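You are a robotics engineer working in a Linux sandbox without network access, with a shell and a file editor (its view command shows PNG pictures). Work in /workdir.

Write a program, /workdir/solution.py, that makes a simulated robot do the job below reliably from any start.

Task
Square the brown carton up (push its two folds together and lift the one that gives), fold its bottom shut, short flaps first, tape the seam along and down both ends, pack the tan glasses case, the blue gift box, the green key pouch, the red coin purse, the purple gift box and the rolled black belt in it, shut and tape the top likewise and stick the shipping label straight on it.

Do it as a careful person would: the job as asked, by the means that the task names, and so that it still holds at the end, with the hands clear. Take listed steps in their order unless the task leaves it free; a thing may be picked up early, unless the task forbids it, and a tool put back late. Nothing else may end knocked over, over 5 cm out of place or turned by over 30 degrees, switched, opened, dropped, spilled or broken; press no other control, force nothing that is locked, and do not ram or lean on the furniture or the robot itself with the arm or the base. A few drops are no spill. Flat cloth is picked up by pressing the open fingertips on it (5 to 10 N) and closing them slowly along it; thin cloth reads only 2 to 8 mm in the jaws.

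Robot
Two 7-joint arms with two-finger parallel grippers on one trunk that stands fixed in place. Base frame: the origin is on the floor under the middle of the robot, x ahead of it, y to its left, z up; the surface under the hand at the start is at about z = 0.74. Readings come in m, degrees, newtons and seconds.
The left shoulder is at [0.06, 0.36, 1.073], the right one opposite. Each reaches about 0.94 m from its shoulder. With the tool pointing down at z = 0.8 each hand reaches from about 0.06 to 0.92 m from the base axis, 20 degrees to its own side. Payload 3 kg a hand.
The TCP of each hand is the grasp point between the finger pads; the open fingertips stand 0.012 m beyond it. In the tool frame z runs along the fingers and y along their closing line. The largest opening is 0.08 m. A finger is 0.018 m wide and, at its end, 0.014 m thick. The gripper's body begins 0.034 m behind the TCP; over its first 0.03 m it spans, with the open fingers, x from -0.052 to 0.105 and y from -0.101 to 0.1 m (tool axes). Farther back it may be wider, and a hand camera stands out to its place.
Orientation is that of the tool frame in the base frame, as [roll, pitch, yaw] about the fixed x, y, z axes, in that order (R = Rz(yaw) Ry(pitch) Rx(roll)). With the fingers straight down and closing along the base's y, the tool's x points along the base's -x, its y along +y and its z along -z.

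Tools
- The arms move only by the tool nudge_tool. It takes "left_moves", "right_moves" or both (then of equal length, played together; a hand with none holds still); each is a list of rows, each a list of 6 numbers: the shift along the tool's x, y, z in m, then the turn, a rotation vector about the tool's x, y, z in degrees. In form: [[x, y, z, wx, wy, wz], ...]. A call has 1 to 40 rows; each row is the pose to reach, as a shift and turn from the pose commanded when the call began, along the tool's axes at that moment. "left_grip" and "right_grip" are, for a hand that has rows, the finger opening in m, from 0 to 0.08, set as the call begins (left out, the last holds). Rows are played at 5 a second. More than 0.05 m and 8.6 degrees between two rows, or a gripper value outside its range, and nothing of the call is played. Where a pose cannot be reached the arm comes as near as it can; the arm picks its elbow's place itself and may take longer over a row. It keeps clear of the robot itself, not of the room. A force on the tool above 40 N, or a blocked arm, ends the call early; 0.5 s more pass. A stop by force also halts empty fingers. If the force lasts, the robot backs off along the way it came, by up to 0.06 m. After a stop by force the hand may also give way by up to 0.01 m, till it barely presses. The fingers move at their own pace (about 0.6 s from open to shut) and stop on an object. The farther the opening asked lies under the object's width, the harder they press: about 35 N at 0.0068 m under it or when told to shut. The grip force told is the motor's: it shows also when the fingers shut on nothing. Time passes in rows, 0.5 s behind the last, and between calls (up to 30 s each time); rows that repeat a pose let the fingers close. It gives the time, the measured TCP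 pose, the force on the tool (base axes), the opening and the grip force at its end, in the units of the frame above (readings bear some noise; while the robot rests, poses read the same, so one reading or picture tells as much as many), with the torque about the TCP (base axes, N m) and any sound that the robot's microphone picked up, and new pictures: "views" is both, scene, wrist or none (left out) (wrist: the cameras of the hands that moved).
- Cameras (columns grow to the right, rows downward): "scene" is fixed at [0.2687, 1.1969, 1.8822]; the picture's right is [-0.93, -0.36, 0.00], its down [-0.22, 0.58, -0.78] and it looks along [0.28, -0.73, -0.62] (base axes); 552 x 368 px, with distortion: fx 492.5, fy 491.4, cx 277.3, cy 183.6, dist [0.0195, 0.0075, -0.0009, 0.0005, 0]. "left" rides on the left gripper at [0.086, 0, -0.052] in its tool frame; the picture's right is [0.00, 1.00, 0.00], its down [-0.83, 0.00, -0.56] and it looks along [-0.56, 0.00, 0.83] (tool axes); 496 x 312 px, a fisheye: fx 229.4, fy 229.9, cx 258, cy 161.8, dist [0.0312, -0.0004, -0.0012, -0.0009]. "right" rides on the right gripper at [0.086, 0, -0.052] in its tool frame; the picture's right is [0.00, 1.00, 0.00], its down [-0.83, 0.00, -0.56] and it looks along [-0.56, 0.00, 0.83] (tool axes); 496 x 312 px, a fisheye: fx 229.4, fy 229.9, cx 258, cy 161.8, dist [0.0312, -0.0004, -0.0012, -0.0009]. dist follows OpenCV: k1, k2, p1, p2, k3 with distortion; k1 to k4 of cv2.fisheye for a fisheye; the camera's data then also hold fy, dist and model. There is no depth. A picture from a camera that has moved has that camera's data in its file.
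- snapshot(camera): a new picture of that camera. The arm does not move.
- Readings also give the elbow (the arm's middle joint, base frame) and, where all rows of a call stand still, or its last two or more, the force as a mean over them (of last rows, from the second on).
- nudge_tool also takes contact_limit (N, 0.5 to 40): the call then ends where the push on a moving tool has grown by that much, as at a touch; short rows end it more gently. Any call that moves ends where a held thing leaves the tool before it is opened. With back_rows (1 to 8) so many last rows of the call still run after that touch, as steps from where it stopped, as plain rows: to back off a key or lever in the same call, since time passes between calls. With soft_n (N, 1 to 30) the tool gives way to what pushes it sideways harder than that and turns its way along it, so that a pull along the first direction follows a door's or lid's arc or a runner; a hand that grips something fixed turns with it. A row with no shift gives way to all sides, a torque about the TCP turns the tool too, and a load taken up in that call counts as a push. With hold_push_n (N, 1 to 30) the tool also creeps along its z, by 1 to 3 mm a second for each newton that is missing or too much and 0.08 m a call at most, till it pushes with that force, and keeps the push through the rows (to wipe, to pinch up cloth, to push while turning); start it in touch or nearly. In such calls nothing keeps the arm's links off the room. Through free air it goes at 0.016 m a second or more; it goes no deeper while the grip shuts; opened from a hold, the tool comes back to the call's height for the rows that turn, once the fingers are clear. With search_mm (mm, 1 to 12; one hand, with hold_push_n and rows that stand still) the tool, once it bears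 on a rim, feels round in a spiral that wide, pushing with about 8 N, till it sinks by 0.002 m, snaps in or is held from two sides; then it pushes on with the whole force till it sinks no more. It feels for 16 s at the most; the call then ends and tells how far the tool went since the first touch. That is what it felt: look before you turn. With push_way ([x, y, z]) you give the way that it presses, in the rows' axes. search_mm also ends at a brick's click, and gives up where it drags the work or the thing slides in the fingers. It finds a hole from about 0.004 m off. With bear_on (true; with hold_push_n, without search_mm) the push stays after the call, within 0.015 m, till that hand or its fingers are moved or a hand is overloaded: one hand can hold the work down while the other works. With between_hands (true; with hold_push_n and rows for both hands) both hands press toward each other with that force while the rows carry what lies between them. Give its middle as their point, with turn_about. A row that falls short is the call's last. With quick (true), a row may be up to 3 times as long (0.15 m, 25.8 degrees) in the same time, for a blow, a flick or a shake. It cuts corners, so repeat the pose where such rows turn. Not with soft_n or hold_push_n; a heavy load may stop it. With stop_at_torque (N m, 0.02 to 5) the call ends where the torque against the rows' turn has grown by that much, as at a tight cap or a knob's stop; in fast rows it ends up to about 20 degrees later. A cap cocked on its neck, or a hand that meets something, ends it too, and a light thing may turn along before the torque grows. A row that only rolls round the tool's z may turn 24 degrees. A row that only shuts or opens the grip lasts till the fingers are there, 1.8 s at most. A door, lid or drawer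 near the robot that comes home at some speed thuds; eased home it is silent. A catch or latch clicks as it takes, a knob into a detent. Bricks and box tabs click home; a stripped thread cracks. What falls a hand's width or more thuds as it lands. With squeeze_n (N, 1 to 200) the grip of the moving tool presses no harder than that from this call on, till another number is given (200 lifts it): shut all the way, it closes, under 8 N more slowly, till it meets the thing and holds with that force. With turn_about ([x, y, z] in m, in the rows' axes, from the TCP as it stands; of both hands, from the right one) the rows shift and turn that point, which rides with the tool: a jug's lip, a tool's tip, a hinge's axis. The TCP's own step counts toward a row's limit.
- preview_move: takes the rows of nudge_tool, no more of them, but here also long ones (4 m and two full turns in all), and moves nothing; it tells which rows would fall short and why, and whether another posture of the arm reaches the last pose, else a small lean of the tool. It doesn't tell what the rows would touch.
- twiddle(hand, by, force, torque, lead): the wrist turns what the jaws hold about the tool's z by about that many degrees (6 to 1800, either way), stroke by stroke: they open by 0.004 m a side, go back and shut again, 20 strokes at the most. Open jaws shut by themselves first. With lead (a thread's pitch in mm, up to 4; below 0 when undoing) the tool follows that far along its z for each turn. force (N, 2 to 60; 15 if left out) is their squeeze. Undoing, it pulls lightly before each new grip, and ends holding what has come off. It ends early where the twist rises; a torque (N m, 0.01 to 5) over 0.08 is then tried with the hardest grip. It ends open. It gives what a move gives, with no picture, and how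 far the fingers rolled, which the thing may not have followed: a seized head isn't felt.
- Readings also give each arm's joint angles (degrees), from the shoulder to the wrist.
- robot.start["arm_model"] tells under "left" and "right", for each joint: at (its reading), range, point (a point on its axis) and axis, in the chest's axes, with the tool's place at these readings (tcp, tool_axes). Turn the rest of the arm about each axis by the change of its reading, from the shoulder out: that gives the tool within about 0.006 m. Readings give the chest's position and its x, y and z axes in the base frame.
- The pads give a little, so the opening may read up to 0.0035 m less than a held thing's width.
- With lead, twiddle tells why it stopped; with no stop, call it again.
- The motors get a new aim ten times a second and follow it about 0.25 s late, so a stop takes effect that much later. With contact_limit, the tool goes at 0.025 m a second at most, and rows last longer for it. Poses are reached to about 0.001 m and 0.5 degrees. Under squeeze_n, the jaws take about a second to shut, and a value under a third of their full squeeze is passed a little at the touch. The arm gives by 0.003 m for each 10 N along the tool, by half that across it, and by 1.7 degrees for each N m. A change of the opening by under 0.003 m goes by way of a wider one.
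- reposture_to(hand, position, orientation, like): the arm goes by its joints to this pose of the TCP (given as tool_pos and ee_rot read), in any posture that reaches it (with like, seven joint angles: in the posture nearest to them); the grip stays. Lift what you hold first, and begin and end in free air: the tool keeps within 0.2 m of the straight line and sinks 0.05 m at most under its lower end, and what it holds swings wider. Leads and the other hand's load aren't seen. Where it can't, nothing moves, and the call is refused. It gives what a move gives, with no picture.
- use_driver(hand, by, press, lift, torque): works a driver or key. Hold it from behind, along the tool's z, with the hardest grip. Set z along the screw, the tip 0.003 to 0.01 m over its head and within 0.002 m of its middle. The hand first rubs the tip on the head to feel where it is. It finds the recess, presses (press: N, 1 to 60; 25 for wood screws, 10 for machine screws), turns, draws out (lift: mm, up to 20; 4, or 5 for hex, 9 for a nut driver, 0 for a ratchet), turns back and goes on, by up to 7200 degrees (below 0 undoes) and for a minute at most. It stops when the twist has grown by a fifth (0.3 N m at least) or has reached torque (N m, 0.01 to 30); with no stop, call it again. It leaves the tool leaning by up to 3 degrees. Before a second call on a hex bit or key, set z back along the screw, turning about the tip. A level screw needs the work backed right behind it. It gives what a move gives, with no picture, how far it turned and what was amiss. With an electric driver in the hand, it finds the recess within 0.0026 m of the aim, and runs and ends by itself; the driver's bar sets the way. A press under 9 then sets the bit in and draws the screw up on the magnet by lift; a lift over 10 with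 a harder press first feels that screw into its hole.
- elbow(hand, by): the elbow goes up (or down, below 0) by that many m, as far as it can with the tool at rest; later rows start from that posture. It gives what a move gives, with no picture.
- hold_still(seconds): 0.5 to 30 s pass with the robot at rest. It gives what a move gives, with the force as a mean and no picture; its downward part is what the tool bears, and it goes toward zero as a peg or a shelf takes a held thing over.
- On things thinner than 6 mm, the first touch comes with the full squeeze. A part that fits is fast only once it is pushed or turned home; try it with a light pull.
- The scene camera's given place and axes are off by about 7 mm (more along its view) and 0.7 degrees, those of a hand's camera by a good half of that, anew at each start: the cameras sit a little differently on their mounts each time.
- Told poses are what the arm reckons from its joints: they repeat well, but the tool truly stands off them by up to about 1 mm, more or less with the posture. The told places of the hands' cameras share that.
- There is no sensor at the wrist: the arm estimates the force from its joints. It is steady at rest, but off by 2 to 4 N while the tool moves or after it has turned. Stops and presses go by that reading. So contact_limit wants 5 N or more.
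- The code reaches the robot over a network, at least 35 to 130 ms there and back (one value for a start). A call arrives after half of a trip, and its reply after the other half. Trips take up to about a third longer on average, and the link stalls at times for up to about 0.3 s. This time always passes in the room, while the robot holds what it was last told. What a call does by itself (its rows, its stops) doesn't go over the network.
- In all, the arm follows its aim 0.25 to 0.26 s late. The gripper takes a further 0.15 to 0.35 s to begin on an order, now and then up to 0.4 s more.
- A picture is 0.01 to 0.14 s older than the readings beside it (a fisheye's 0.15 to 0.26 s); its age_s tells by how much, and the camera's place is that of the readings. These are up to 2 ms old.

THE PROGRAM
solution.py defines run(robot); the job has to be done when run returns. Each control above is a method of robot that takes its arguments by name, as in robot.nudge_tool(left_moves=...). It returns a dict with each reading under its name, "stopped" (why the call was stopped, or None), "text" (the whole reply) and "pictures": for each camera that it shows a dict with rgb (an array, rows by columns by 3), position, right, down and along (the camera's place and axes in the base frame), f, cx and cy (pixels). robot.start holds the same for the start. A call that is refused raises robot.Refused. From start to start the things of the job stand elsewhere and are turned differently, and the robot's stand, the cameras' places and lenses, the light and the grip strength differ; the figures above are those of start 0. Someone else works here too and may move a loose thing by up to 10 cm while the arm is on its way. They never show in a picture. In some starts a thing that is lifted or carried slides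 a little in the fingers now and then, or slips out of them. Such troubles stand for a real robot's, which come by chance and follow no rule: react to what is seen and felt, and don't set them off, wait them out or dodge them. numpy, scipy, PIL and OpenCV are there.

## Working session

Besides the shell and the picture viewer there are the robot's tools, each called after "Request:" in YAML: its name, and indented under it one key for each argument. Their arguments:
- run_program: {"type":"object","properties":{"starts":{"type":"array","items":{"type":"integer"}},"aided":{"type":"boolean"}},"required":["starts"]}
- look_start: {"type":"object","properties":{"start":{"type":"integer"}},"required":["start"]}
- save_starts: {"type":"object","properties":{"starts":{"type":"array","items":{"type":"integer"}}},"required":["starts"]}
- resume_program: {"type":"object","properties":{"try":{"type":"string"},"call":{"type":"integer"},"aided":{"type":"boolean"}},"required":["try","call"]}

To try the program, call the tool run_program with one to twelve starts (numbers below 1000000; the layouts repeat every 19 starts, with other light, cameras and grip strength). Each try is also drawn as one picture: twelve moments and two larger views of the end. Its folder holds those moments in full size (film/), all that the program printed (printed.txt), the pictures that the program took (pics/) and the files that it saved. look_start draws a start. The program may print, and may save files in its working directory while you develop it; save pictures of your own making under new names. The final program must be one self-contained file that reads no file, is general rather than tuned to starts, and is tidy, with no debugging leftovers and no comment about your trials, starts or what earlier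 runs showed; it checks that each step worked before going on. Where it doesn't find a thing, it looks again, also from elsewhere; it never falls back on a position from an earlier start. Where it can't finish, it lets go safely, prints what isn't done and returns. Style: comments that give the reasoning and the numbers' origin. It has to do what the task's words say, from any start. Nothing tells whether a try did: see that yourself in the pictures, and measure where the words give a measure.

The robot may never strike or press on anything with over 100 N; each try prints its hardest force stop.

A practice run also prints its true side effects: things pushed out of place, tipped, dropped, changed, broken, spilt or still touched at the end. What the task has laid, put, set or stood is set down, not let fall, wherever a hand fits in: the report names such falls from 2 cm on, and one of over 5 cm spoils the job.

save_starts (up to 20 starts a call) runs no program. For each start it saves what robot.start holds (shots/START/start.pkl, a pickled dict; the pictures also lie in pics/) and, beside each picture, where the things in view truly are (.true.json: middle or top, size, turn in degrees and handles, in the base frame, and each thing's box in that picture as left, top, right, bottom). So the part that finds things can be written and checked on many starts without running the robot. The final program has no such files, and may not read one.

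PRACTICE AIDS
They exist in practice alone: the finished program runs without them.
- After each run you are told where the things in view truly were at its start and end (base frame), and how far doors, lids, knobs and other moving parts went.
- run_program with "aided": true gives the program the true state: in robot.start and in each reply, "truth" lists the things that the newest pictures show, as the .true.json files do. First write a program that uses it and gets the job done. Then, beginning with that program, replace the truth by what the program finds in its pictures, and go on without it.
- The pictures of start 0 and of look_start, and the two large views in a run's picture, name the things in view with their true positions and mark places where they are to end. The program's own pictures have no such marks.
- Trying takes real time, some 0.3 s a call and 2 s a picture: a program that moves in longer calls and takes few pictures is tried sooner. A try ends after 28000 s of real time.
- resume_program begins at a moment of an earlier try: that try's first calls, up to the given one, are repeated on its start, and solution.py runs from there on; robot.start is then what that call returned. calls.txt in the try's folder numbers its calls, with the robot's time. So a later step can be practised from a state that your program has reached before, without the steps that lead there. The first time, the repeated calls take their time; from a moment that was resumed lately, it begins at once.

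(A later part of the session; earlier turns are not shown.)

```bash
cd /workdir && cat src/f_plan.py src/g_bench.py
```

```text
# ---------------------------------------------------------------------------- planning

class Solid:
    """The room that a thing takes, as blocks (x0, x1, y0, y1, z0, z1, radius of the upright edges)."""

    def __init__(self, *blocks):
        blocks = np.array(blocks, float)
        self.centres = (blocks[:, 0:6:2] + blocks[:, 1:6:2]) / 2
        self.halves = (blocks[:, 1:6:2] - blocks[:, 0:6:2]) / 2
        self.radii = blocks[:, 6]
        rims = []
        for centre, half, radius in zip(self.centres, self.halves, self.radii):
            ring = rounded(*2 * half[:2], radius + 1e-6)
            for a, b in zip(ring, np.roll(ring, 1, 0)):
                count = int(np.linalg.norm(b - a) / 0.012 + 0.9)
                rims += [centre + np.r_[a + (b - a) * i / count, 0] for i in range(count)]
        self.rim = np.array(rims)

    def distance(self, place, points):
        beyond = abs(apply(inverse(place), points)[:, None] - self.centres) - self.halves
        flat = beyond[..., :2] + self.radii[:, None]
        flat = np.linalg.norm(np.maximum(flat, 0), axis=2) + np.minimum(flat.max(2), 0) - self.radii
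        both = np.stack([flat, beyond[..., 2]], 2)
        return (np.linalg.norm(np.maximum(both, 0), axis=2) + np.minimum(both.max(2), 0)).min()


def centred(half_x, half_y, z0, z1, radius=0.0):
    return -half_x, half_x, -half_y, half_y, z0, z1, radius


SOLIDS = {
    GUN: Solid((-0.122, 0.008, -0.011, 0.011, 0, 0.045, 0), (0.016, 0.126, -0.029, 0.081, 0, 0.058, 0.055),
               (0.098, 0.188, -0.047, 0.01, 0, 0.056, 0.012), (-0.022, 0.038, 0.03, 0.047, 0, 0.008, 0)),
    LABEL: Solid((-0.034, 0.086, -0.06, 0.06, 0, FEEDER_HEIGHT, 0), (-0.06, 0, -0.04, 0.04, 0.04, 0.078, 0)),
    **{name: Solid(centred(item.length / 2, item.width / 2, 0, item.height, item.width / 2 * item.round))
       for name, item in ITEMS.items()}}
FLAT_SOLID = Solid(centred(FLAP_END, FOLD, 0, 0.014))
SQUARING_ROOM = Solid(centred(FLAP_END, FOLD, 0, 0.05), centred(0.04, FOLD + 0.03, 0, 0.05))
ELBOW_ROOM = Solid(centred(0.07, 0.07, 0, 0.05, 0.07))      # round an item that a hand is to get at
TURNING_RADIUS = np.hypot(END, FLANK)
TURNING_ROOM = Solid(centred(TURNING_RADIUS, TURNING_RADIUS, 0, 0.05, TURNING_RADIUS))
# What the gun and the hanging label add to the hand that carries them, as points in its frame.
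GUN_LOAD = np.array([apply(inverse(GUN_GRIP), SOLIDS[GUN].rim * [1, 1, k]) for k in (0, 2)])
LABEL_LOAD = prism(rectangle(-LABEL_WIDTH / 2, LABEL_WIDTH / 2, -0.02, 0), 0, LABEL_LENGTH)

# The height of the walls' middle: on the open top flaps, and on the shut bottom.
ON_FLAPS, ON_BOTTOM = FLAP_END, LONG_CREASE + 0.001
FLOOR = 2 * BOARD
SPREAD = -33                # flaps that were bent out by 70 degrees rest here


def standing(middle, short=None, long=None):
    """The shape and the solid of the standing carton, for these angles of its upper flaps."""
    top = middle + LONG_CREASE
    blocks = [centred(END, FLANK, 0, top + (BOARD if long is None else FLAP))]
    if SPREAD in np.ravel(long):
        blocks.append(centred(LENGTH / 2, FLANK + 0.05, top + 0.03, top + 0.075))
    if short == SPREAD:
        blocks.append(centred(END + 0.05, WIDTH / 2, top + 0.03, top + 0.075))
    return box_shape(middle, short, long), Solid(*blocks)


def lying(angle):
    """The same for the opened carton on its side."""
    return tube_shape(angle), Solid(centred(FLAP_END, END + 0.015 + WIDTH * cos(angle) / 2, 0, 2 * FLANK * sin(angle)))


def tent_card(points):
    """(solid, pose) of a card that leans back by about 20 degrees and covers these points of the map."""
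    place = max((level(*points[:, :2].mean(0), yaw) for yaw in range(-24, 25, 2)),
                key=lambda frame: apply(inverse(frame), points)[:, 0].min())
    x, y, _ = apply(inverse(place), points).T
    tiers = [(x.min() + z / 3, x.min() + 0.15, y.min(), y.max(), z, z + 0.06, 0) for z in sweep(0, 0.24, 0.06)]
    return Solid(*tiers), place


def clearance(points, obstacles):
    """The least distance of the points from the (solid, pose) pairs."""
    return min([solid.distance(place, points) for solid, place in obstacles], default=1.0)


def gap(solid, place, obstacles):
    """The least distance of a solid from the obstacles; below 0 where one is in the other."""
    return min([min(other.distance(there, apply(place, solid.rim)), solid.distance(place, apply(there, other.rim)))
                for other, there in obstacles], default=1.0)


def swept(poses, points):
    return np.vstack([apply(tool, points) for tool in poses])


def things(places, names):
    return [(SOLIDS[name], places[name]) for name in names if name in places]


def station_at(y):
    """Where the carton is taped. Only near this line can the right arm both reach the far wall with
    the gun upright and fold up enough for the near one; it follows from the arm's joint ranges."""
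    left = max(y, 0)
    return level(0.645 - 0.15 * left, y, -12 + 35 * left)


def across(station):
    """The carton bottom up with its seam along y, so that each hand has a short flap."""
    return level(0.645, station[1, 3], -90)


def packing_place(station):
    """The same for the top; on the left it is brought near enough for the right hand to reach into it."""
    y = min(station[1, 3], 0.1)
    return level(0.645 - 0.45 * max(y, 0), y, -90)


def plan_station(places):
    """The station nearest the middle with room to turn the carton over and to reach gun and label."""
    fixed, carton, options = things(places, (GUN, LABEL)), standing(ON_FLAPS)[1], []
    fetching = swept([places[GUN] @ GUN_GRIP,
                      places[LABEL] @ shift(-0.02, 0, FEEDER_HEIGHT) @ pinching_tab(0)[0]], hand_points(0.06))
    for y in np.arange(-0.08, 0.165, 0.01):
        station = station_at(y)
        clamps = [station @ shift(z=ON_BOTTOM) @ clamping(hand, FLANK + room, 0.01, 0, 30)
                  for hand in HANDS for room in (0, 0.02)]
        room = min(gap(TURNING_ROOM, station, fixed), clearance(swept(clamps, hand_points(0.07)), fixed),
                   carton.distance(station, fetching),
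                   *(gap(carton, between(place(station), station, share), fixed)
                     for place in (across, packing_place) for share in (0, 0.3, 0.6)))
        crowd = sum(gap(TURNING_ROOM, station, [item]) < 0.015 for item in things(places, ITEMS))
        options.append((abs(y) + 0.05 * crowd + 20 * max(0, 0.02 - room), y))
    return station_at(min(options)[1])


def plan_drag(places):
    """A way for the flat carton to a place near the table's edge with room for the fingers at both folds.

    The gun and the feeder must not be touched; items cost extra, as they have to be moved first.
    """
    start, fixed, loose = places[CARTON], things(places, (GUN, LABEL)), things(places, ITEMS)
    hands = np.vstack([swept([pushing_left_fold(2, -0.01)], hand_points(0.04)),
                       swept([lifting_right_fold(2, -0.01)], hand_points(0.08)),
                       swept([shift(z=FLANK) @ clamping(hand, END + 0.025, 0.05, -55) for hand in HANDS],
                             hand_points(0.035))])
    goals = []
    for y, yaw in product(start[1, 3] + np.arange(-0.08, 0.085, 0.01), range(-15, 16, 5)):
        goal = level(0.615, y, yaw)
        room = min(gap(SQUARING_ROOM, goal, fixed), clearance(apply(goal, hands), fixed))
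        crowd = sum(gap(SQUARING_ROOM, goal, [item]) < 0.01 for item in loose)
        goals.append((0.3 * abs(y - start[1, 3]) + 0.002 * abs(yaw) + 0.05 * crowd + 20 * max(0, 0.015 - room), goal))
    goal = min(goals, key=lambda option: option[0])[1]
    ways = []
    for dx, dy, share in product((0, 0.03), np.arange(-0.03, 0.035, 0.01), (0, 0.5, 1)):
        via = pose(between(start, goal, 0.5)[:3, 3] + [dx, dy, 0], between(start, goal, share)[:3, :3])
        way = subdivide([start, via, goal], 0.015, 4)
        squeeze = max(0.006 - gap(FLAT_SOLID, place, fixed) for place in way)
        crowd = sum(gap(*item, [(FLAT_SOLID, place) for place in way]) < 0.003 for item in loose)
        ways.append((dx + abs(dy) + 0.02 * abs(share - 0.5) + 0.05 * crowd + 30 * max(0, squeeze), way))
    return min(ways, key=lambda option: option[0])[1]


APPROACH = shift(z=-0.07)       # from here the hand camera looks straight at what is to be gripped
UP = shift(z=0.07)
JAW_ROOM = 0.018                # the fingers open this much wider than the thing


def can_work(hand, tool, opening, obstacles):
    """Whether the hand can come to this pose, with 6 mm to spare all round."""
    flange = tool[:3, 3] - WRIST_TO_TCP * tool[:3, 2] - SHOULDER[hand]
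    along = flange @ tool[:3, 2]
    if np.hypot(along, np.sqrt(flange @ flange - along ** 2) - 0.088) > 0.713:     # upper arm and forearm
        return False
    in_and_out = [tool @ APPROACH, tool @ shift(z=-0.03), tool, shift(z=0.03) @ tool, UP @ tool]
    points = swept(in_and_out, hand_points(opening))
    if points[:, 2].min() < TABLE + 0.002 or clearance(points, obstacles) < 0.006:
        return False
    postures = from_park(hand, [tool @ APPROACH, tool])
    return bool(postures) and clearance(arm_points(hand, postures[-1]), obstacles) > ARM_RADIUS


def hands_for(place):
    """The hands that may reach a place, the nearer first."""
    return sorted((hand for hand in HANDS if SIDE[hand] * place[1, 3] > -0.2),
                  key=lambda hand: -SIDE[hand] * place[1, 3])


def turns_for(place, spacing):
    """The ways the hand can be turned on a thing, those with the camera toward the robot first."""
    return sorted(range(0, 360, spacing), key=lambda turn: -(place @ level(0, 0, turn, 0))[0, 0])


class Hold(NamedTuple):
    """A hand on an item: the tool in the item's frame, the fingers' opening before they take hold,
    and the width that they then shut on (0 where they only press on its top)."""
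    hand: str
    tool: np.ndarray
    opening: float
    width: float = 0.0

    def works(self, place, obstacles):
        return can_work(self.hand, place @ self.tool, self.opening, obstacles)


def packing_hold(name, place, obstacles):
    """A grasp with which the item can go straight into the carton, or None."""
    item = ITEMS[name]
    if clearance(swept([shift(z=z) @ place for z in (0.05, 0.13)], SOLIDS[name].rim), obstacles) < 0.003:
        return None     # an end of it lies under the label's tab or under a spread flap
    holds = (Hold(hand, grasping(item, turn), item.width + JAW_ROOM, item.width)
             for hand, turn in product(hands_for(place), turns_for(place, 15 if item.round else 180)))
    return next((hold for hold in holds if hold.works(place, obstacles)), None)


def carrying_holds(name, place):
    """Grasps that only have to move the item, the most upright first."""
    item = ITEMS[name]
    spacing = 30 if item.round else 90 if item.length < 0.072 else 180
    for lean, hand, turn in product((0, 10, -10, 20, -20, 30, 38), hands_for(place), turns_for(place, spacing)):
        width = item.length if turn % 180 else item.width
        yield Hold(hand, grasping(item, turn, lean, 0), min(0.08, width + JAW_ROOM), width)


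def sliding_holds(name, place):
    """Fingertips on the item's top: on its middle, or nearer if that is out of reach.

    The hand always leans, for under flat fingertips an item may wedge; leaning, it also reaches farther.
    """
    tips = prism(rectangle(-FINGER_HALF_WIDTH, FINGER_HALF_WIDTH, -0.016, 0.016), TIP, TIP)[0]
    top = apply(place, ITEMS[name].height * Z)
    for nearer, lean, hand in product(np.arange(0, 0.045, 0.006), (15, 25, 33, 40, 46, 52), hands_for(place)):
        way = (SHOULDER[hand] - top) * (1, 1, 0)
        spot = top + nearer * way / np.linalg.norm(way)
        if SOLIDS[name].distance(place, [spot - 0.01 * Z]) > -0.005:
            continue
        for toward, turn in product(range(0, 360, 20), turns_for(np.eye(4), 15)):
            rotation = rot(Z, toward) @ rot(Y, lean) @ rot(Z, turn) @ DOWN
            heights = tips @ rotation[2]
            lowest = tips[heights < heights.min() + 0.001].mean(0)
            yield Hold(hand, inverse(place) @ at(spot, rotation, lowest), 0.004)


def plan_shift(name, place, obstacles, reserved, bare, rather_carried):
    """(hold, goal) that brings an item to where it can be packed from, or at least picked up; or None.

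    The first of the reserved rooms is that of the open carton. Sliding is tried before carrying,
    as the fingers then need no room beside the item, unless it is among those rather carried.
    """
    solid = SOLIDS[name]

    def on_table(spot):
        return bare[cells(apply(spot, solid.rim))].all()

    def ready(spot, margin):
        spot = flattened(spot)
        rim = apply(spot, solid.rim)
        return (on_table(spot) and clearance(rim, obstacles) > margin and clearance(rim, reserved) > 0.02
                and all(packing_hold(name, shift(*error) @ spot, obstacles + reserved[:1])
                        for error in ((0.008, 0.006), (0.008, -0.006))))

    least = min(gap(solid, place, obstacles) - 0.001, 0.008)
    slides = []
    for heading in range(0, 360, 15):
        for distance in np.arange(0.01, 0.2, 0.01):
            spot = shift(distance * cos(heading), distance * sin(heading)) @ place
            if not on_table(spot) or gap(solid, spot, obstacles) < least:
                break
            slides.append(spot)
    spots = [level(x, y, yaw) for x, y, yaw in
             product(np.arange(0.58, 0.85, 0.02), place[1, 3] + np.arange(-0.4, 0.41, 0.02), range(0, 360, 30))]
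    for options in (slides, spots):
        options.sort(key=lambda spot: offset(spot, place, 0.0005))
    # The first few holds are the most upright; in a tight spot a wide choice is needed, as one must fit all the way.
    presses, grasps = (list(islice((hold for hold in holds(name, place) if hold.works(place, obstacles)), count))
                       for holds, count in ((sliding_holds, 200), (carrying_holds, 4)))

    def graspable(spot):
        return any(hold.works(spot, obstacles) and hold.works(shift(0.01) @ spot, obstacles)
                   for hold in carrying_holds(name, spot))

    for holds, goals, good in (([] if name in rather_carried else presses[:4], slides, lambda spot: ready(spot, 0.03)),
                               (grasps, spots, lambda spot: ready(spot, 0.035)),
                               (presses[::5], slides, lambda spot: ready(spot, 0.008)),
                               ([] if grasps else presses, slides, graspable)):
        for goal in filter(good, goals if holds else []):
            for hold in holds:
                passed = [goal] if hold.width else subdivide([place, goal], 0.025, 90)[::-1]
                if all(hold.works(spot, obstacles) for spot in passed):
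                    return hold, goal
    return None


def plan_toppling(name, place, obstacles):
    """(hold, goal) that draws the top of an upright item sideways, toward more room, until it tips over; or None."""
    def room(way):
        landing = apply(place, [(0, way * ITEMS[name].height, 0.01)])
        return min(clearance(landing, obstacles), landing[0, 0] - 0.55, 0.04) - 0.01 * landing[0, 0]

    goal = place @ shift(y=max((1, -1), key=room) * (ITEMS[name].width + 0.01))
    return next(((hold, goal) for hold in sliding_holds(name, place)
                 if hold.works(place, obstacles) and hold.works(goal, obstacles)), None)


def plan_next_shift(name, places, around, reserved, bare, rather_carried):
    """(item, hold, goal) of the next move toward freeing this item: its own, or else a neighbour's.

    around(*names) gives all obstacles but those named.
    """
    plan = plan_shift(name, places[name], around(name), reserved, bare, rather_carried)
    if plan:
        return name, *plan
    neighbours = [other for other in ITEMS if other in places and other != name]
    for other in sorted(neighbours, key=lambda other: apart(places[other], places[name])[0])[:2]:
        wish = plan_shift(name, places[name], around(name, other), reserved, bare, rather_carried)
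        if wish:
            lane = [(ELBOW_ROOM, between(places[name], wish[1], share)) for share in (0, 0.5, 1)]
            plan = plan_shift(other, places[other], around(other), reserved + lane, bare, rather_carried)
            if plan:
                return other, *plan
    return None


# ---------------------------------------------------------------------------- looking and travelling

def viewpoint(x, y, yaw, z=1.08):
    return pose((x, y, z), rot(Z, yaw) @ rot(Y, -8) @ DOWN)


# Pairs of poses for the left and the right hand. The first three cover the table, and with their
# different turns they calibrate the cameras; the others serve if something is not found.
SURVEY = [(viewpoint(0.55, 0.50, 0), viewpoint(0.55, -0.06, 0)),
          (viewpoint(0.55, 0.14, 0), viewpoint(0.55, -0.42, 0)),
          (viewpoint(0.72, 0.33, -100), viewpoint(0.72, -0.24, 100)),
          (viewpoint(0.68, 0.30, 60, 1.12), viewpoint(0.68, -0.20, -60, 1.12)),
          (viewpoint(0.72, 0.58, -45, 1.12), viewpoint(0.72, -0.48, 45, 1.12))]
SHAPES = {GUN: GUN_SHAPE, LABEL: LABEL_SHAPE, **{name: item.shape for name, item in ITEMS.items()}}
# The share of its outline that must meet an edge: a thing in plain view has 0.8 to 1, a wrong match about 0.4.
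FOUND, CLEAR = 0.55, 0.75
MOVED_AT_MOST = 0.13        # someone else may move a thing by 0.1 m


class Load(NamedTuple):
    """What a hand carries: where it was gripped, the opening that frees it, its corners in the tool frame."""
    name: str
    hand: str
    taken_at: np.ndarray
    opening: float
    corners: np.ndarray


class Bench:
    """Knows where the things on the table are, and takes the hands past them."""

    def __init__(self, robot):
        self.arms = Arms(robot)
        self.mounts = {hand: np.zeros(6) for hand in HANDS}
        self.places = {}
        self.carton_shape, self.carton_solid = FLAT_SHAPE, FLAT_SOLID
        self.bare, self.leaflet = None, []
        self.load = None

    def shape(self, name):
        return self.carton_shape if name == CARTON else SHAPES[name]

    def obstacles(self, *absent):
        carton = [(self.carton_solid, self.places[CARTON])] if CARTON in self.places else []
        return self.leaflet + things(self.places, [name for name in SOLIDS if name not in absent]) + carton

    def route(self, hand, goal, load):
        """Up, across and down, as low as the things allow, so that a load has not far to fall."""
        start, points = self.arms.aim[hand], np.vstack([hand_points(0.08), *load])
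        obstacles = self.obstacles(self.load and self.load.name)

        def raised(tool, room):     # an empty hand has no need to be so low
            lowest = apply(tool, points)[:, 2].min() if len(load) else tool[2, 3] - 0.06
            return shift(z=max(0, TABLE + room - lowest)) @ tool

        for room in np.arange(0.021, 0.56, 0.03):
            ends = [raised(tool, room) for tool in (start, goal)]
            way = [ends[0]] + [raised(tool, room) for tool in swing(hand, self.arms.joints(hand), *ends)]
            passed = swept(subdivide(way, 0.02, 10), points)
            if passed[:, 2].min() > TABLE + 0.015 and clearance(passed, obstacles) > 0.018:
                break
        return way + [goal]

    def travel(self, goals, load=(), step=0.048, turn=8.4, **options):
        """Through free air to these poses; load holds points of what is carried, in the tool frame."""
        def go():       # two still rows at the end, since pictures are up to 0.26 s old
            routes = {hand: self.route(hand, goal, load) for hand, goal in goals.items()}
            self.arms.move(routes, step, turn, rest=2, **options)

        try:
            go()
        except OutOfReach:      # an arm is wound up from its last work
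            for hand in goals:
                self.arms.straighten(hand)
            go()
        for hand in goals:
            self.arms.settle(hand)

    def park(self, *hands):
        away = {hand: PARK[hand] for hand in hands if offset(self.arms.aim[hand], PARK[hand], 0.01) > 0.03}
        if away:
            self.travel(away, grip=0.08)
        for hand in hands:
            self.arms.straighten(hand)

    def look(self, *hands):
        return [View(self.arms.robot.snapshot(camera=hand)["pictures"][hand], hand,
                     self.arms.tool(hand), self.arms.opening(hand), self.mounts, self.load) for hand in hands]

    def find(self, name, views, near=None, raised=0.0):
        """(support, pose) of the best match for a thing, anywhere or near a pose; support 0 if there is none.

        An item that lies on other things, raised above the table by about so much, may be tilted too.
        """
        if name in ITEMS:
            yaws = [0] if ITEMS[name].round else np.arange(-90, 90, 15)
        elif near is not None:
            yaws = yaw_of(near) + np.arange(-36, 37, 6)
        else:
            yaws = np.arange(-180, 180, 8) if name == GUN else np.arange(-90, 90, 5)
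        if near is None:
            allowed = self.bare if raised else True
        else:
            allowed = np.hypot(MAP_X[:, None] - near[0, 3], MAP_Y - near[1, 3]) < MOVED_AT_MOST
        shape, reaches = self.shape(name), (16, 8, 4, 2) if name == CARTON or raised else (8, 4, 2)
        best, tried = (0, None), []
        for score, coarse in search(views, shape, yaws, allowed, name in ITEMS and not raised, raised):
            if score > 0.25 and best[0] < CLEAR and all(offset(coarse, other, 0.001) > 0.025 for other in tried):
                tried.append(coarse)
                (place,), (support,) = fit(views, [(shape, coarse)], reaches, tilting=raised > 0)
                if support > best[0] and place[2, 2] > cos(50):     # tilted farther, it is in another attitude
                    best = support, place
        return best

    def overview(self):
        """Ever more views of the whole table."""
        views = []
        for count, poses in enumerate(SURVEY, 1):
            self.travel(dict(zip(HANDS, poses)), grip=0.08)
            views += self.look(*HANDS)
            if count >= 3:
                yield views

    def survey(self, names):
        """Look over the whole table for these things, from more places until all are seen clearly."""
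        for views in self.overview():
            found = {name: self.find(name, views, None if name in ITEMS else self.places.get(name)) for name in names}
            if not self.places:     # the first look, before which the cameras' mounts are not known
                seen = {name: (self.shape(name), place) for name, (support, place) in found.items() if support}
                if seen:
                    fit(views, seen.values(), (12, 5, 2), calibrate=True)
                found = {name: self.find(name, views) for name in names}
            if all(support > CLEAR for support, _ in found.values()):
                break
        missing = [name for name in names if found[name][0] < FOUND]
        if missing:
            raise Trouble("not seen on the table: " + ", ".join(missing))
        self.places.update({name: place for name, (_, place) in found.items()})
        return views

    def map_table(self, views):
        """An item may be put where the table is seen, or only hidden by one of the known things."""
        covered = np.zeros((len(MAP_X), len(MAP_Y)), np.uint8)
        for solid, place in self.obstacles():
            cv2.fillConvexPoly(covered, cv2.convexHull(np.column_stack(cells(apply(place, solid.rim))[::-1])), 1)
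        beside, behind = (cv2.dilate(covered, np.ones((size, size))) > 0 for size in (5, 21))
        seen = patches((colour_map(views, ["table"])[0] > 0.5) | beside)
        table = seen == seen[cells(self.places[CARTON][:3, 3])]     # the floor has nearly the same colour
        rows, columns = np.flatnonzero(table.sum(1) > 150), np.flatnonzero(table.sum(0) > 40)
        top = np.zeros_like(table)
        top[rows[0] + 3:, columns[0] + 5:columns[-1] - 5] = True    # 12 to 20 mm off the edges
        self.bare = top & ((seen > 0) | behind)
        self.bare[rows[0]:] |= beside[rows[0]:]

    def find_leaflet(self, views):
        """Of all that lies along the back of the table only the leaflet is tall. It is the one wide white thing."""
        white = patches((colour_map(views, ["white", "grey"])[0] > 0.5) & ~self.bare & (MAP_X > 0.88)[:, None])
        for rows, columns in (np.nonzero(white == patch) for patch in set(white[-1]) - {0}):
            if np.ptp(MAP_Y[columns]) > 0.33:
                self.leaflet = [tent_card(np.column_stack([MAP_X[rows], MAP_Y[columns], np.full(len(rows), TABLE)]))]

    def locate(self, name, views):
        """Update a thing's place from close views. Gives how far it was off, or None if it is not seen."""
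        known, shape = self.places[name], self.shape(name)
        (place,), (support,) = fit(views, [(shape, known)], (12, 5, 2))
        if support < CLEAR:
            support, place = max((support, place), self.find(name, views, known), key=lambda option: option[0])
        if support < FOUND:
            return None
        if name in ITEMS and ITEMS[name].round:
            place[:3, :3] = known[:3, :3]
        self.places[name] = place
        return offset(place, known, 0.001)

    def visit(self, name, viewpoints, **options):
        """Look at a thing from poses that are given in its frame, until they see it where it is thought to be."""
        for _ in range(4):
            self.travel({hand: self.places[name] @ tool for hand, tool in viewpoints.items()}, **options)
            off = self.locate(name, self.look(*viewpoints))
            if off is None:
                self.survey([name])
            elif off < 0.04:
                return
        raise Trouble(f"the {name} is not seen clearly")

    def over_carton(self):
        """Both hands look down on the carton from its two sides, so that all its outline is in view."""
        height = max(0.30, (self.carton_solid.centres + self.carton_solid.halves)[:, 2].max() + 0.14)
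        square = inverse(self.places[CARTON]) @ level(*self.places[CARTON][:2, 3], 0)
        return {hand: square @ pose((-0.03, 0.19 * SIDE[hand], height), rot(Z, -80 * SIDE[hand]) @ DOWN)
                for hand in HANDS}

    def watch_carton(self):
        self.visit(CARTON, self.over_carton(), grip=0.08)
```

```bash
cd /workdir && sed -n 1,420p src/h_job.py
```

```text
# ---------------------------------------------------------------------------- the job

TRIES = 8               # of one step, before the job is given up
FLAT, SQUARE = 2, 88    # the angle between the carton's walls as it comes, and as it rests when squared
TAPE_LEG = 0.044        # down the end walls: as long as can be without the two strips meeting


class Spot(NamedTuple):
    """Where along the seam an item is set down, how high above the floor, and where its near side is pushed to."""
    y: float
    level: float
    push_to: float = 0.0


# The three low items go to the ends, so that the short flaps can be bent down over them; the others
# make a stack of 86 mm in the middle, where the floor is one board lower.
PACKING = {BLUE: Spot(0.022, -BOARD, 0.060), PURSE: Spot(-0.022, -BOARD, -0.066), GREEN: Spot(-0.022, -BOARD, -0.029),
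           CASE: Spot(0.009, -BOARD), PURPLE: Spot(0.004, 0.028), BELT: Spot(0.0, 0.056)}


def both(frame, tool, values):
    """For each hand the path of tool(hand, value) in a frame."""
    return {hand: [frame @ tool(hand, value) for value in values] for hand in HANDS}


class Job(Bench):
    """The steps. Each begins with a look, so that it can be tried again after a trouble."""

    def __init__(self, robot):
        super().__init__(robot)
        self.station = None
        self.walls = FLAT           # the angle between the carton's walls; None while it is not known
        self.middle, self.short, self.long = ON_FLAPS, 0, 0
        self.wedging = set()        # the items that would not slide
        self.droop = 0              # by how much the gun has turned in the fingers
        self.strip_cut = False      # a seam is taped, but the gun is not yet back
        self.lost = None            # the load that has left the fingers and is still to be found
        self.gun_home = None        # where the gun was first gripped for this seam, and so has to go back to

    def expect(self, place, short, long):
        """The carton now stands about here, with its upper flaps at these angles."""
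        self.places[CARTON], self.short, self.long = place, short, long
        self.carton_shape, self.carton_solid = standing(self.middle, short, long)

    def short_creases(self):
        return self.places[CARTON] @ level(0, 0, 90, self.middle + SHORT_CREASE)

    def long_creases(self):
        return self.places[CARTON] @ shift(z=self.middle + LONG_CREASE)

    def press(self, hand, poses, way, force):
        """Go on through the poses until the push back along way has grown by force; gives the last one's index."""
        self.arms.move({hand: self.arms.aim[hand]})
        free = self.arms.force(hand)
        for index, tool in enumerate(poses):
            self.arms.move({hand: tool}, step=0.002, rest=2)
            if (self.arms.force(hand) - free) @ way > force:
                return index
        raise Trouble("the hand felt nothing where it was to press")

    # ---- making room

    def look_around(self):
        views = self.survey([CARTON, GUN, LABEL, *ATTITUDES])
        self.map_table(views)
        self.find_leaflet(views)
        self.station = plan_station(self.places)

    def reserved(self):
        """The room for the open carton and for turning it."""
        return [(standing(ON_BOTTOM, SPREAD, SPREAD)[1], packing_place(self.station))] + [
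            (TURNING_ROOM, between(place(self.station), self.station, 0.5)) for place in (across, packing_place)]

    def approach(self, name, hold):
        """Come above an item and look at it; False if it is not where the plan was made for."""
        self.park(*HANDS)
        self.travel({hold.hand: self.places[name] @ hold.tool @ APPROACH}, grip=0.08)
        off = self.locate(name, self.look(hold.hand))
        if off is None:
            self.survey([name])
        return off is not None and off < 0.012 and hold.works(self.places[name], self.obstacles(name))

    def pick(self, name, hold):
        """From above the item: grip it and lift it a little."""
        hand, item, tool = hold.hand, ITEMS[name], self.places[name] @ hold.tool
        self.arms.move({hand: tool @ shift(z=-0.04)}, grip=hold.opening)
        if self.arms.move({hand: tool}, contact_limit=10):
            raise Trouble(f"the hand met something on its way to the {name}")
        width = self.arms.grip(hand, 0, squeeze=25)
        if abs(width - hold.width) > 0.005:
            self.arms.grip(hand, hold.opening)
            raise Trouble(f"the fingers shut to {width:.3f} m on the {name}")
        box = prism(rectangle(-item.length / 2, item.length / 2, -item.width / 2, item.width / 2), 0, item.height)
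        self.load = Load(name, hand, tool, hold.opening, apply(inverse(hold.tool), box))
        self.arms.move({hand: [shift(z=0.01) @ tool, UP @ tool]})

    def put_down(self, hand, tool, opening):
        """Lower the load until it touches, for it may have slid in the fingers, and let go."""
        self.arms.move({hand: tool}, step=0.01, contact_limit=7)
        self.arms.grip(hand, opening)
        self.load, self.arms.trail = None, []

    def put_back(self):
        """Return the load to where it was taken from, gently enough for the heavy tape gun."""
        if self.load.name == GUN:
            self.gun_has_slid(*self.look("right"))
        name, hand, tool, opening, corners = self.load
        self.travel({hand: shift(z=0.11) @ tool}, corners, 0.025, 6)
        self.arms.move({hand: shift(z=0.012) @ tool}, step=0.012)
        self.put_down(hand, tool, opening)
        if name == GUN:
            self.places[GUN] = self.gun_home @ inverse(GUN_GRIP)
        self.arms.move({hand: UP @ tool})

    def carry(self, name, hold, goal):
        hand, end = hold.hand, goal @ hold.tool
        self.pick(name, hold)
        self.travel({hand: end @ APPROACH}, self.load.corners)
        self.arms.move({hand: shift(z=0.02) @ end})
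        self.put_down(hand, end, hold.opening)
        self.places[name] = goal

    def slide(self, name, hold, goal):
        hand, start, end = hold.hand, self.places[name] @ hold.tool, goal @ hold.tool
        self.arms.move({hand: shift(z=0.006) @ start}, step=0.02, grip=hold.opening, rest=2)
        self.press(hand, [shift(z=-depth) @ start for depth in np.arange(0, 0.008, 0.001)], Z, 5)
        end[2, 3] = self.arms.aim[hand][2, 3]
        self.wedging.add(name)      # unless it gets there without a stop
        if not self.arms.move({hand: end}, step=0.01, contact_limit=25):
            self.wedging.remove(name)
        self.places[name] = shift(*(self.arms.aim[hand] - start)[:2, 3]) @ self.places[name]

    def draw_off(self, name, hold, goal):
        """Slide an item away from what it leans on, so slowly that the fingertips can follow its top down."""
        hand, (start, end) = hold.hand, (shift(z=0.015) @ place @ hold.tool for place in (self.places[name], goal))
        self.arms.move({hand: start}, step=0.02, grip=hold.opening, rest=2)
        self.arms.move({hand: [start] * 10 + [between(start, end, share) for share in np.linspace(0, 1, 30)]},
                       hold_push_n=7, push_way=(-start[2, :3]).tolist())
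        self.arms.settle(hand)
        self.places[name] = flattened(goal)

    def shift_item(self, name, hold, goal):
        if self.approach(name, hold):
            way = self.carry if hold.width else self.draw_off if self.is_raised(name) else self.slide
            way(name, hold, goal)
            self.arms.move({hold.hand: self.arms.aim[hold.hand] @ APPROACH}, rest=2)
            self.arms.grip(hold.hand, 0.08)
            if not self.lost and self.locate(name, self.look(hold.hand)) is None:
                self.survey([name])

    def free_item(self, name, reserved, is_free):
        """Move the item, and neighbours that are in its way, until is_free(); False if that fails."""
        for _ in range(7):
            if is_free():
                return True
            plan = plan_next_shift(name, self.places, self.obstacles, reserved, self.bare, self.wedging)
            if plan is None:
                return False
            self.shift_item(*plan)
        return is_free()

    def clear(self, rooms):
        """Move all items out of these rooms."""
        for name in ITEMS:
            if name in self.places and not self.free_item(
                    name, self.reserved() + rooms, lambda: gap(SOLIDS[name], self.places[name], rooms) > 0.004):
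                raise Trouble(f"the {name} is in the way and cannot be moved")

    def make_room(self):
        """Slide the flat carton to where the fingers fit beside both of its folds."""
        way = plan_drag(self.places)
        self.clear([(SQUARING_ROOM, way[-1]), (TURNING_ROOM, self.station)] + [(FLAT_SOLID, place) for place in way])
        planned_from = self.places[CARTON]
        self.watch_carton()
        start = self.places[CARTON]
        if apart(start, planned_from)[0] > 0.01:
            raise Trouble("the carton has been moved")
        self.travel({hand: start @ pressing_flat(hand, -0.06) for hand in HANDS})
        # 2.5 mm into the card give about 6 N a hand; the pads hold on it better than it does on the table.
        self.arms.land({hand: start @ pressing_flat(hand, 0.0025) for hand in HANDS})
        self.arms.move({hand: [place @ pressing_flat(hand, 0.0025) for place in way] for hand in HANDS})
        self.arms.move(both(way[-1], pressing_flat, [-0.06]))
        self.places[CARTON] = way[-1]
        self.watch_carton()
        if offset(self.places[CARTON], way[-1]) > 0.016:
            raise Trouble("the carton did not slide along")
        # What lies behind or beside the station can be reached more easily now than past the open carton.
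        for name in ATTITUDES:
            if abs(self.places[name][1, 3] - self.station[1, 3]) < 0.3:
                self.free_item(name, self.reserved() + [(SQUARING_ROOM, self.places[CARTON])], lambda: packing_hold(
                    name, self.places[name], self.obstacles(name)[:-1] + self.reserved()[:1]))

    # ---- erecting the carton

    def square_up(self):
        self.watch_carton()
        flat, arms = self.places[CARTON], self.arms

        def at_folds(*stages):      # a stage is the walls' angle and how far each hand aims into its fold
            return {"left": [flat @ pushing_left_fold(*stage) for stage in stages],
                    "right": [flat @ lifting_right_fold(*stage) for stage in stages]}

        first = max(self.walls - 2, FLAT)       # aimed low, the fingertip does not miss a half-open fold
        self.travel({hand: UP @ path[0] for hand, path in at_folds((first, -0.009)).items()}, grip=0.08)
        arms.grip("left", 0.04)
        arms.move(at_folds((first, -0.009)), step=0.02)
        free = self.squeeze()
        arms.move(at_folds((first, 0.004)), step=0.005)
        if first == FLAT:
            # The arms give 1 mm for each newton. Once it is lifted a little, the right fold gives at 10 to 20 N.
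            arms.move(at_folds((8, 0.004), (8, 0.015)), step=0.005, rest=3)
            arms.move(at_folds((14, 0.01), (20, 0.007), (25, 0.006), (30, 0.005)), step=0.008, rest=2)
            if not 2 < self.squeeze() - free < 19:      # still flat, it would be 13 mm wider and take 25 N
                arms.move(at_folds((FLAT, 0.004), (FLAT, -0.009)), step=0.008)
                arms.trail = []
                raise Trouble("the carton's fold did not give")
            first = 30
        arms.trail, self.walls = [], None       # from here the way out leads up, not back under the folds
        self.carton_shape, self.carton_solid = lying(SQUARE)
        arms.move(at_folds(*[(angle, np.interp(angle, [30, 60], [0.005, 0.002]))
                             for angle in sweep(first + 2, SQUARE, 2.5)]))
        self.set_walls(flat)
        self.see_walls()
        if self.walls < SQUARE - 6:
            raise Trouble(f"the carton's walls sprang back to {self.walls} degrees")

    def set_walls(self, place):
        """A crease keeps two thirds of its bend, so the walls go on to nearly their limit of 135 degrees."""
        arms, depths = self.arms, np.arange(0.004, 0.0095, 0.001)
        arms.move({"right": place @ bending_walls(90, 0.003)}, step=0.003)
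        # Once the left hand is gone, only friction under the fingertip and on the table holds the walls up.
        depth = depths[self.press("right", [place @ bending_walls(90, depth) for depth in depths], Z, 4)]
        arms.move({"left": [shift(0, 0.02, 0.06) @ arms.aim["left"], shift(0, 0.18, 0.22) @ arms.aim["left"]]})
        arms.move({"right": [place @ bending_walls(angle, np.interp(angle, [100, 120], [depth, 0.003]))
                             for angle in sweep(90, 131, 3)]})
        arms.wait(55)
        arms.move({"right": [place @ bending_walls(angle, 0.001) for angle in sweep(128, SQUARE, 3)]})
        arms.move({"right": shift(z=0.05) @ arms.aim["right"]}, step=0.01)

    def see_walls(self):
        """See that the walls stand square, or else at which angle their outline fits best."""
        self.travel({hand: self.places[CARTON] @ tool for hand, tool in self.over_carton().items()}, grip=0.08)
        views, walls = self.look(*HANDS), SQUARE
        if self.locate(CARTON, views) is None:
            found = {}
            for angle in range(10, 100, 2):
                self.carton_shape = tube_shape(angle)
                found[angle] = self.find(CARTON, views, self.places[CARTON])
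            walls = max(found, key=lambda angle: found[angle][0])
        self.walls, (self.carton_shape, self.carton_solid) = walls, lying(walls)

    def stand_up(self):
        """Clamp the tube by its short walls and stand it on its top flaps at the station."""
        self.watch_carton()
        start, end = self.places[CARTON] @ shift(z=FLANK), level(*across(self.station)[:2, 3], 0, TABLE + ON_FLAPS)

        def clamp(hand, room):      # high on the walls and rolled, to keep the gripper above the gun
            return clamping(hand, END + room, 0.05, -55)

        self.travel({hand: start @ clamp(hand, 0.03) for hand in HANDS}, grip=0.035)
        self.clamp(both(start, clamp, [-0.0035]))
        height = TABLE + np.hypot(FLAP_END, FLANK) + 0.008
        turning = [pose(np.r_[between(start, end, s)[:2, 3], height], between(start, end, s)[:3, :3] @ rot(Y, 90 * s))
                   for s in np.linspace(0, 1, 14)]
        end = end @ pose(rotation=rot(Y, 90))
        self.arms.move({hand: [frame @ clamp(hand, -0.0035) for frame in turning + [shift(z=0.008) @ end]]
                        for hand in HANDS}, step=0.02)
        self.arms.move(both(end, clamp, [-0.0035]), step=0.004)
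        self.arms.move(both(end, clamp, [0.035]), step=0.01)
        self.expect(across(self.station), 0, 0)

    def squeeze(self):
        """The force with which the hands are pushed apart."""
        return (self.arms.force("left") - self.arms.force("right"))[1] / 2

    def clamp(self, paths):
        """Close both hands on the carton and make sure that it is between them."""
        free = self.squeeze()
        self.arms.move(paths, step=0.01, rest=2)
        if self.squeeze() - free < 2.5:
            raise Trouble("the carton is not between the hands")

    def fold_short_flaps(self, angle, seconds):
        """Bend the short flaps so far and so long that they stay level, else the long ones jam on them.

        A flap that is held for t seconds keeps about 0.52 + 0.028 ln t of its bend.
        """
        self.watch_carton()
        creases, first = self.short_creases(), self.short - 15
        self.travel({hand: UP @ creases @ folding_short(hand, first) for hand in HANDS}, grip=0.08)
        self.arms.move(both(creases, folding_short, sweep(first, 90, 8)), step=0.02)
        self.arms.move(both(creases, folding_short, sweep(90, angle, 5)), contact_limit=20)
        self.arms.wait(seconds)
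        self.arms.move(both(creases, folding_short, sweep(angle - 10, 40, 10)))
        self.expect(self.places[CARTON], None, self.long)

    def turn_carton(self, hand, on_flap_at, angle, goal):
        """Take a flap, at this angle, between the fingers and slide the carton to the goal."""
        self.watch_carton()
        start = self.places[CARTON]
        self.park(OTHER[hand])
        self.travel({hand: start @ on_flap_at(angle) @ shift(z=-0.06)}, grip=0.05)
        self.arms.move({hand: start @ on_flap_at(angle)})
        if not 0.001 < self.arms.grip(hand, 0, squeeze=15) < 0.007:
            raise Trouble("the fingers missed the flap")
        self.arms.move({hand: [start @ on_flap_at(a) for a in sweep(angle, 0, 8)]
                        + [between(start, goal, s) @ on_flap_at(0) for s in np.linspace(0, 1, 16)]})
        self.arms.grip(hand, 0.05)
        self.arms.move({hand: UP @ self.arms.aim[hand]})
        self.places[CARTON] = goal

    def turn_for_taping(self):
        def near_long_flap(angle):
            crease = pose((0, BOARD / 2 - FLANK, self.middle + LONG_CREASE), rot(X, -angle))
            return crease @ pose((0, 0, FLAP - 0.013), rot(Z, 180) @ DOWN)

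        self.turn_carton("right", near_long_flap, self.long, self.station)
        self.expect(self.station, None, (self.long, 0.4 * self.long))       # the held flap springs partly back

    def fold_long_flaps(self):
        """Fold both; they spring back to about 48 degrees, and the left hand then holds them shut."""
        self.watch_carton()
        creases = self.long_creases()
        self.travel({hand: UP @ creases @ folding_long(hand, -48) for hand in HANDS}, grip=0.08)
        self.arms.move(both(creases, folding_long, sweep(-48, 0, 12)), step=0.02)
        if self.arms.move(both(creases, folding_long, sweep(0, 88, 5)), contact_limit=22):
            raise Trouble("the long flaps jam")
        self.arms.wait(10)
        self.arms.move(both(creases, folding_long, sweep(80, 20, 10)))
        self.expect(self.places[CARTON], None, 50)

    # ---- taping

    def fetch_gun(self):
        self.visit(GUN, {"right": pose((0, 0, 0.22), DOWN)}, grip=0.08)
        tool = self.places[GUN] @ GUN_GRIP
        self.arms.move({"right": tool @ shift(z=-0.04)}, grip=0.045)
        if self.arms.move({"right": tool}, contact_limit=10):
            raise Trouble("the hand met something on its way to the tape gun")
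        # A push on the roller pries the jaws open, unless a finger is braced against the roll.
        # That is about 3 mm away; to be sure of it the fingers slide on, and push the gun along.
        self.arms.grip("right", GUN_HANDLE_WIDTH + 0.002)
        self.arms.move({"right": tool @ shift(-0.012)}, step=0.003)
        if abs(self.arms.grip("right", 0) - GUN_HANDLE_WIDTH) > 0.004:
            self.arms.grip("right", 0.045)
            raise Trouble("the fingers missed the tape gun's handle")
        if self.gun_home is None:
            self.gun_home = tool @ shift(-0.003)
        self.load = Load(GUN, "right", self.gun_home, 0.045, GUN_LOAD)

    def gun_has_slid(self, view):
        """Whether the handle's end, 123 mm behind the grip, has come into view; the load is noted as it now is."""
        handle = np.linspace((0, 0, -0.014), (0.085, 0, -0.014), 50)
        share = view.share(["red"], apply(self.arms.tool("right"), handle))
        slid = 0.123 - 0.085 * share if share < 0.95 else 0
        self.load = self.load._replace(taken_at=self.gun_home @ shift(slid), corners=GUN_LOAD - slid * X)
        return slid > 0

    def handle_distance(self, view):
        """How far the held gun's handle is from the hand camera, by how wide it looks."""
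        camera, shares = pose(view.camera()[:3, 3], self.arms.tool("right")[:3, :3]), []
        for x in np.linspace(-0.010, 0.002, 7):     # lines across the handle, 80 mm long and 38 mm from the camera
            redness, _, brightness = view.tones_along(camera, (x, -0.04, 0.038), (x, 0.04, 0.038)).T
            lit = brightness > -2                   # where the handle nearly touches the lens it is black
            red = ~lit | (redness > np.percentile(redness[lit], 90) - 0.45)     # card is 0.6 less red
            stretch = np.cumsum(~red)               # only the middle stretch counts: the red purse may lie beside it
            shares.append(np.mean(red & (stretch == stretch[len(red) // 2])))
        return 0.038 * GUN_HANDLE_WIDTH / (0.08 * np.median(shares))

    def bring_to_station(self):
        """Slide the carton back if it has been dragged off the place where the gun reaches both ends."""
        self.watch_carton()
        if offset(self.places[CARTON], self.station) > 0.025:
            start, end = (place @ shift(z=self.middle) for place in (self.places[CARTON], self.station))
            self.park(*HANDS)
            self.travel({hand: start @ clamping_low(hand, 0.022) for hand in HANDS}, grip=0.07)
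            self.clamp(both(start, clamping_low, [-0.004]))
            self.arms.move(both(end, clamping_low, [-0.004, 0.022]), step=0.01, turn=3)
            self.places[CARTON] = self.station
            self.park(*HANDS)
            self.watch_carton()

    def raise_gun(self):
        """Stand the gun up a gun's length to the right of the carton, and bring it to the far wall.

        While it is level its weight nearly turns it between the pads, so it is carried gently, and only just
        above the items. If it has turned all the same it is gripped anew, and if it turns again that is allowed for.
        """
        lying_flat, top = self.handle_distance(*self.look("right")), self.long_creases()
        low = TABLE + 0.06 - top[2, 3]
        self.arms.move({"right": shift(z=0.05) @ self.arms.aim["right"]}, step=0.007)
        self.travel({"right": top @ shift(y=-0.38) @ taping(ON_WALL + 0.016, low, 0)}, GUN_LOAD, 0.016, 5)
        self.roll((ON_WALL + 0.016, low, 1), (ON_WALL + 0.013, -TAPE_LEG, 1), step=0.04)
        view, = self.look("right")
        if self.gun_has_slid(view):
            raise Trouble("the tape gun has slid in the fingers")
        # The lines are 82 mm from the grip. A gun that has held firm reads 0 to 2.6 degrees.
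        droop = np.degrees((lying_flat - self.handle_distance(view)) / 0.082) - 1
        limit, self.droop = 12 if self.droop else 2.5, droop if 2.5 < abs(droop) < 12 else 0
        if abs(droop) > limit:
            raise Trouble("the tape gun has turned in the fingers")

    def gun_at(self, x, z, lean):
        return self.long_creases() @ taping(x, z, lean) @ pose(rotation=rot(Y, -self.droop))

    def roll(self, *places, step=0.004):
        self.arms.move({"right": [self.gun_at(*place) for place in places]}, step=step, turn=5)

    def tape_far_wall(self):
        self.arms.sounds = ""
        # Arm and carton give about 13 mm before the tape's end takes; a softer try leaves no mark.
        for x in ON_WALL - np.arange(0.013, 0.026, 0.003):
            self.roll((x + 0.012, -TAPE_LEG, 1), step=0.01)
            self.roll((x, -TAPE_LEG, 1), (x, -0.028, 1))
            if "rip" in self.arms.sounds:
                break
        else:
            raise Trouble("no tape came off the roll on the far wall")
        self.roll((x - 0.002, -0.025, 1), (x - 0.003, -0.004, 1))
```

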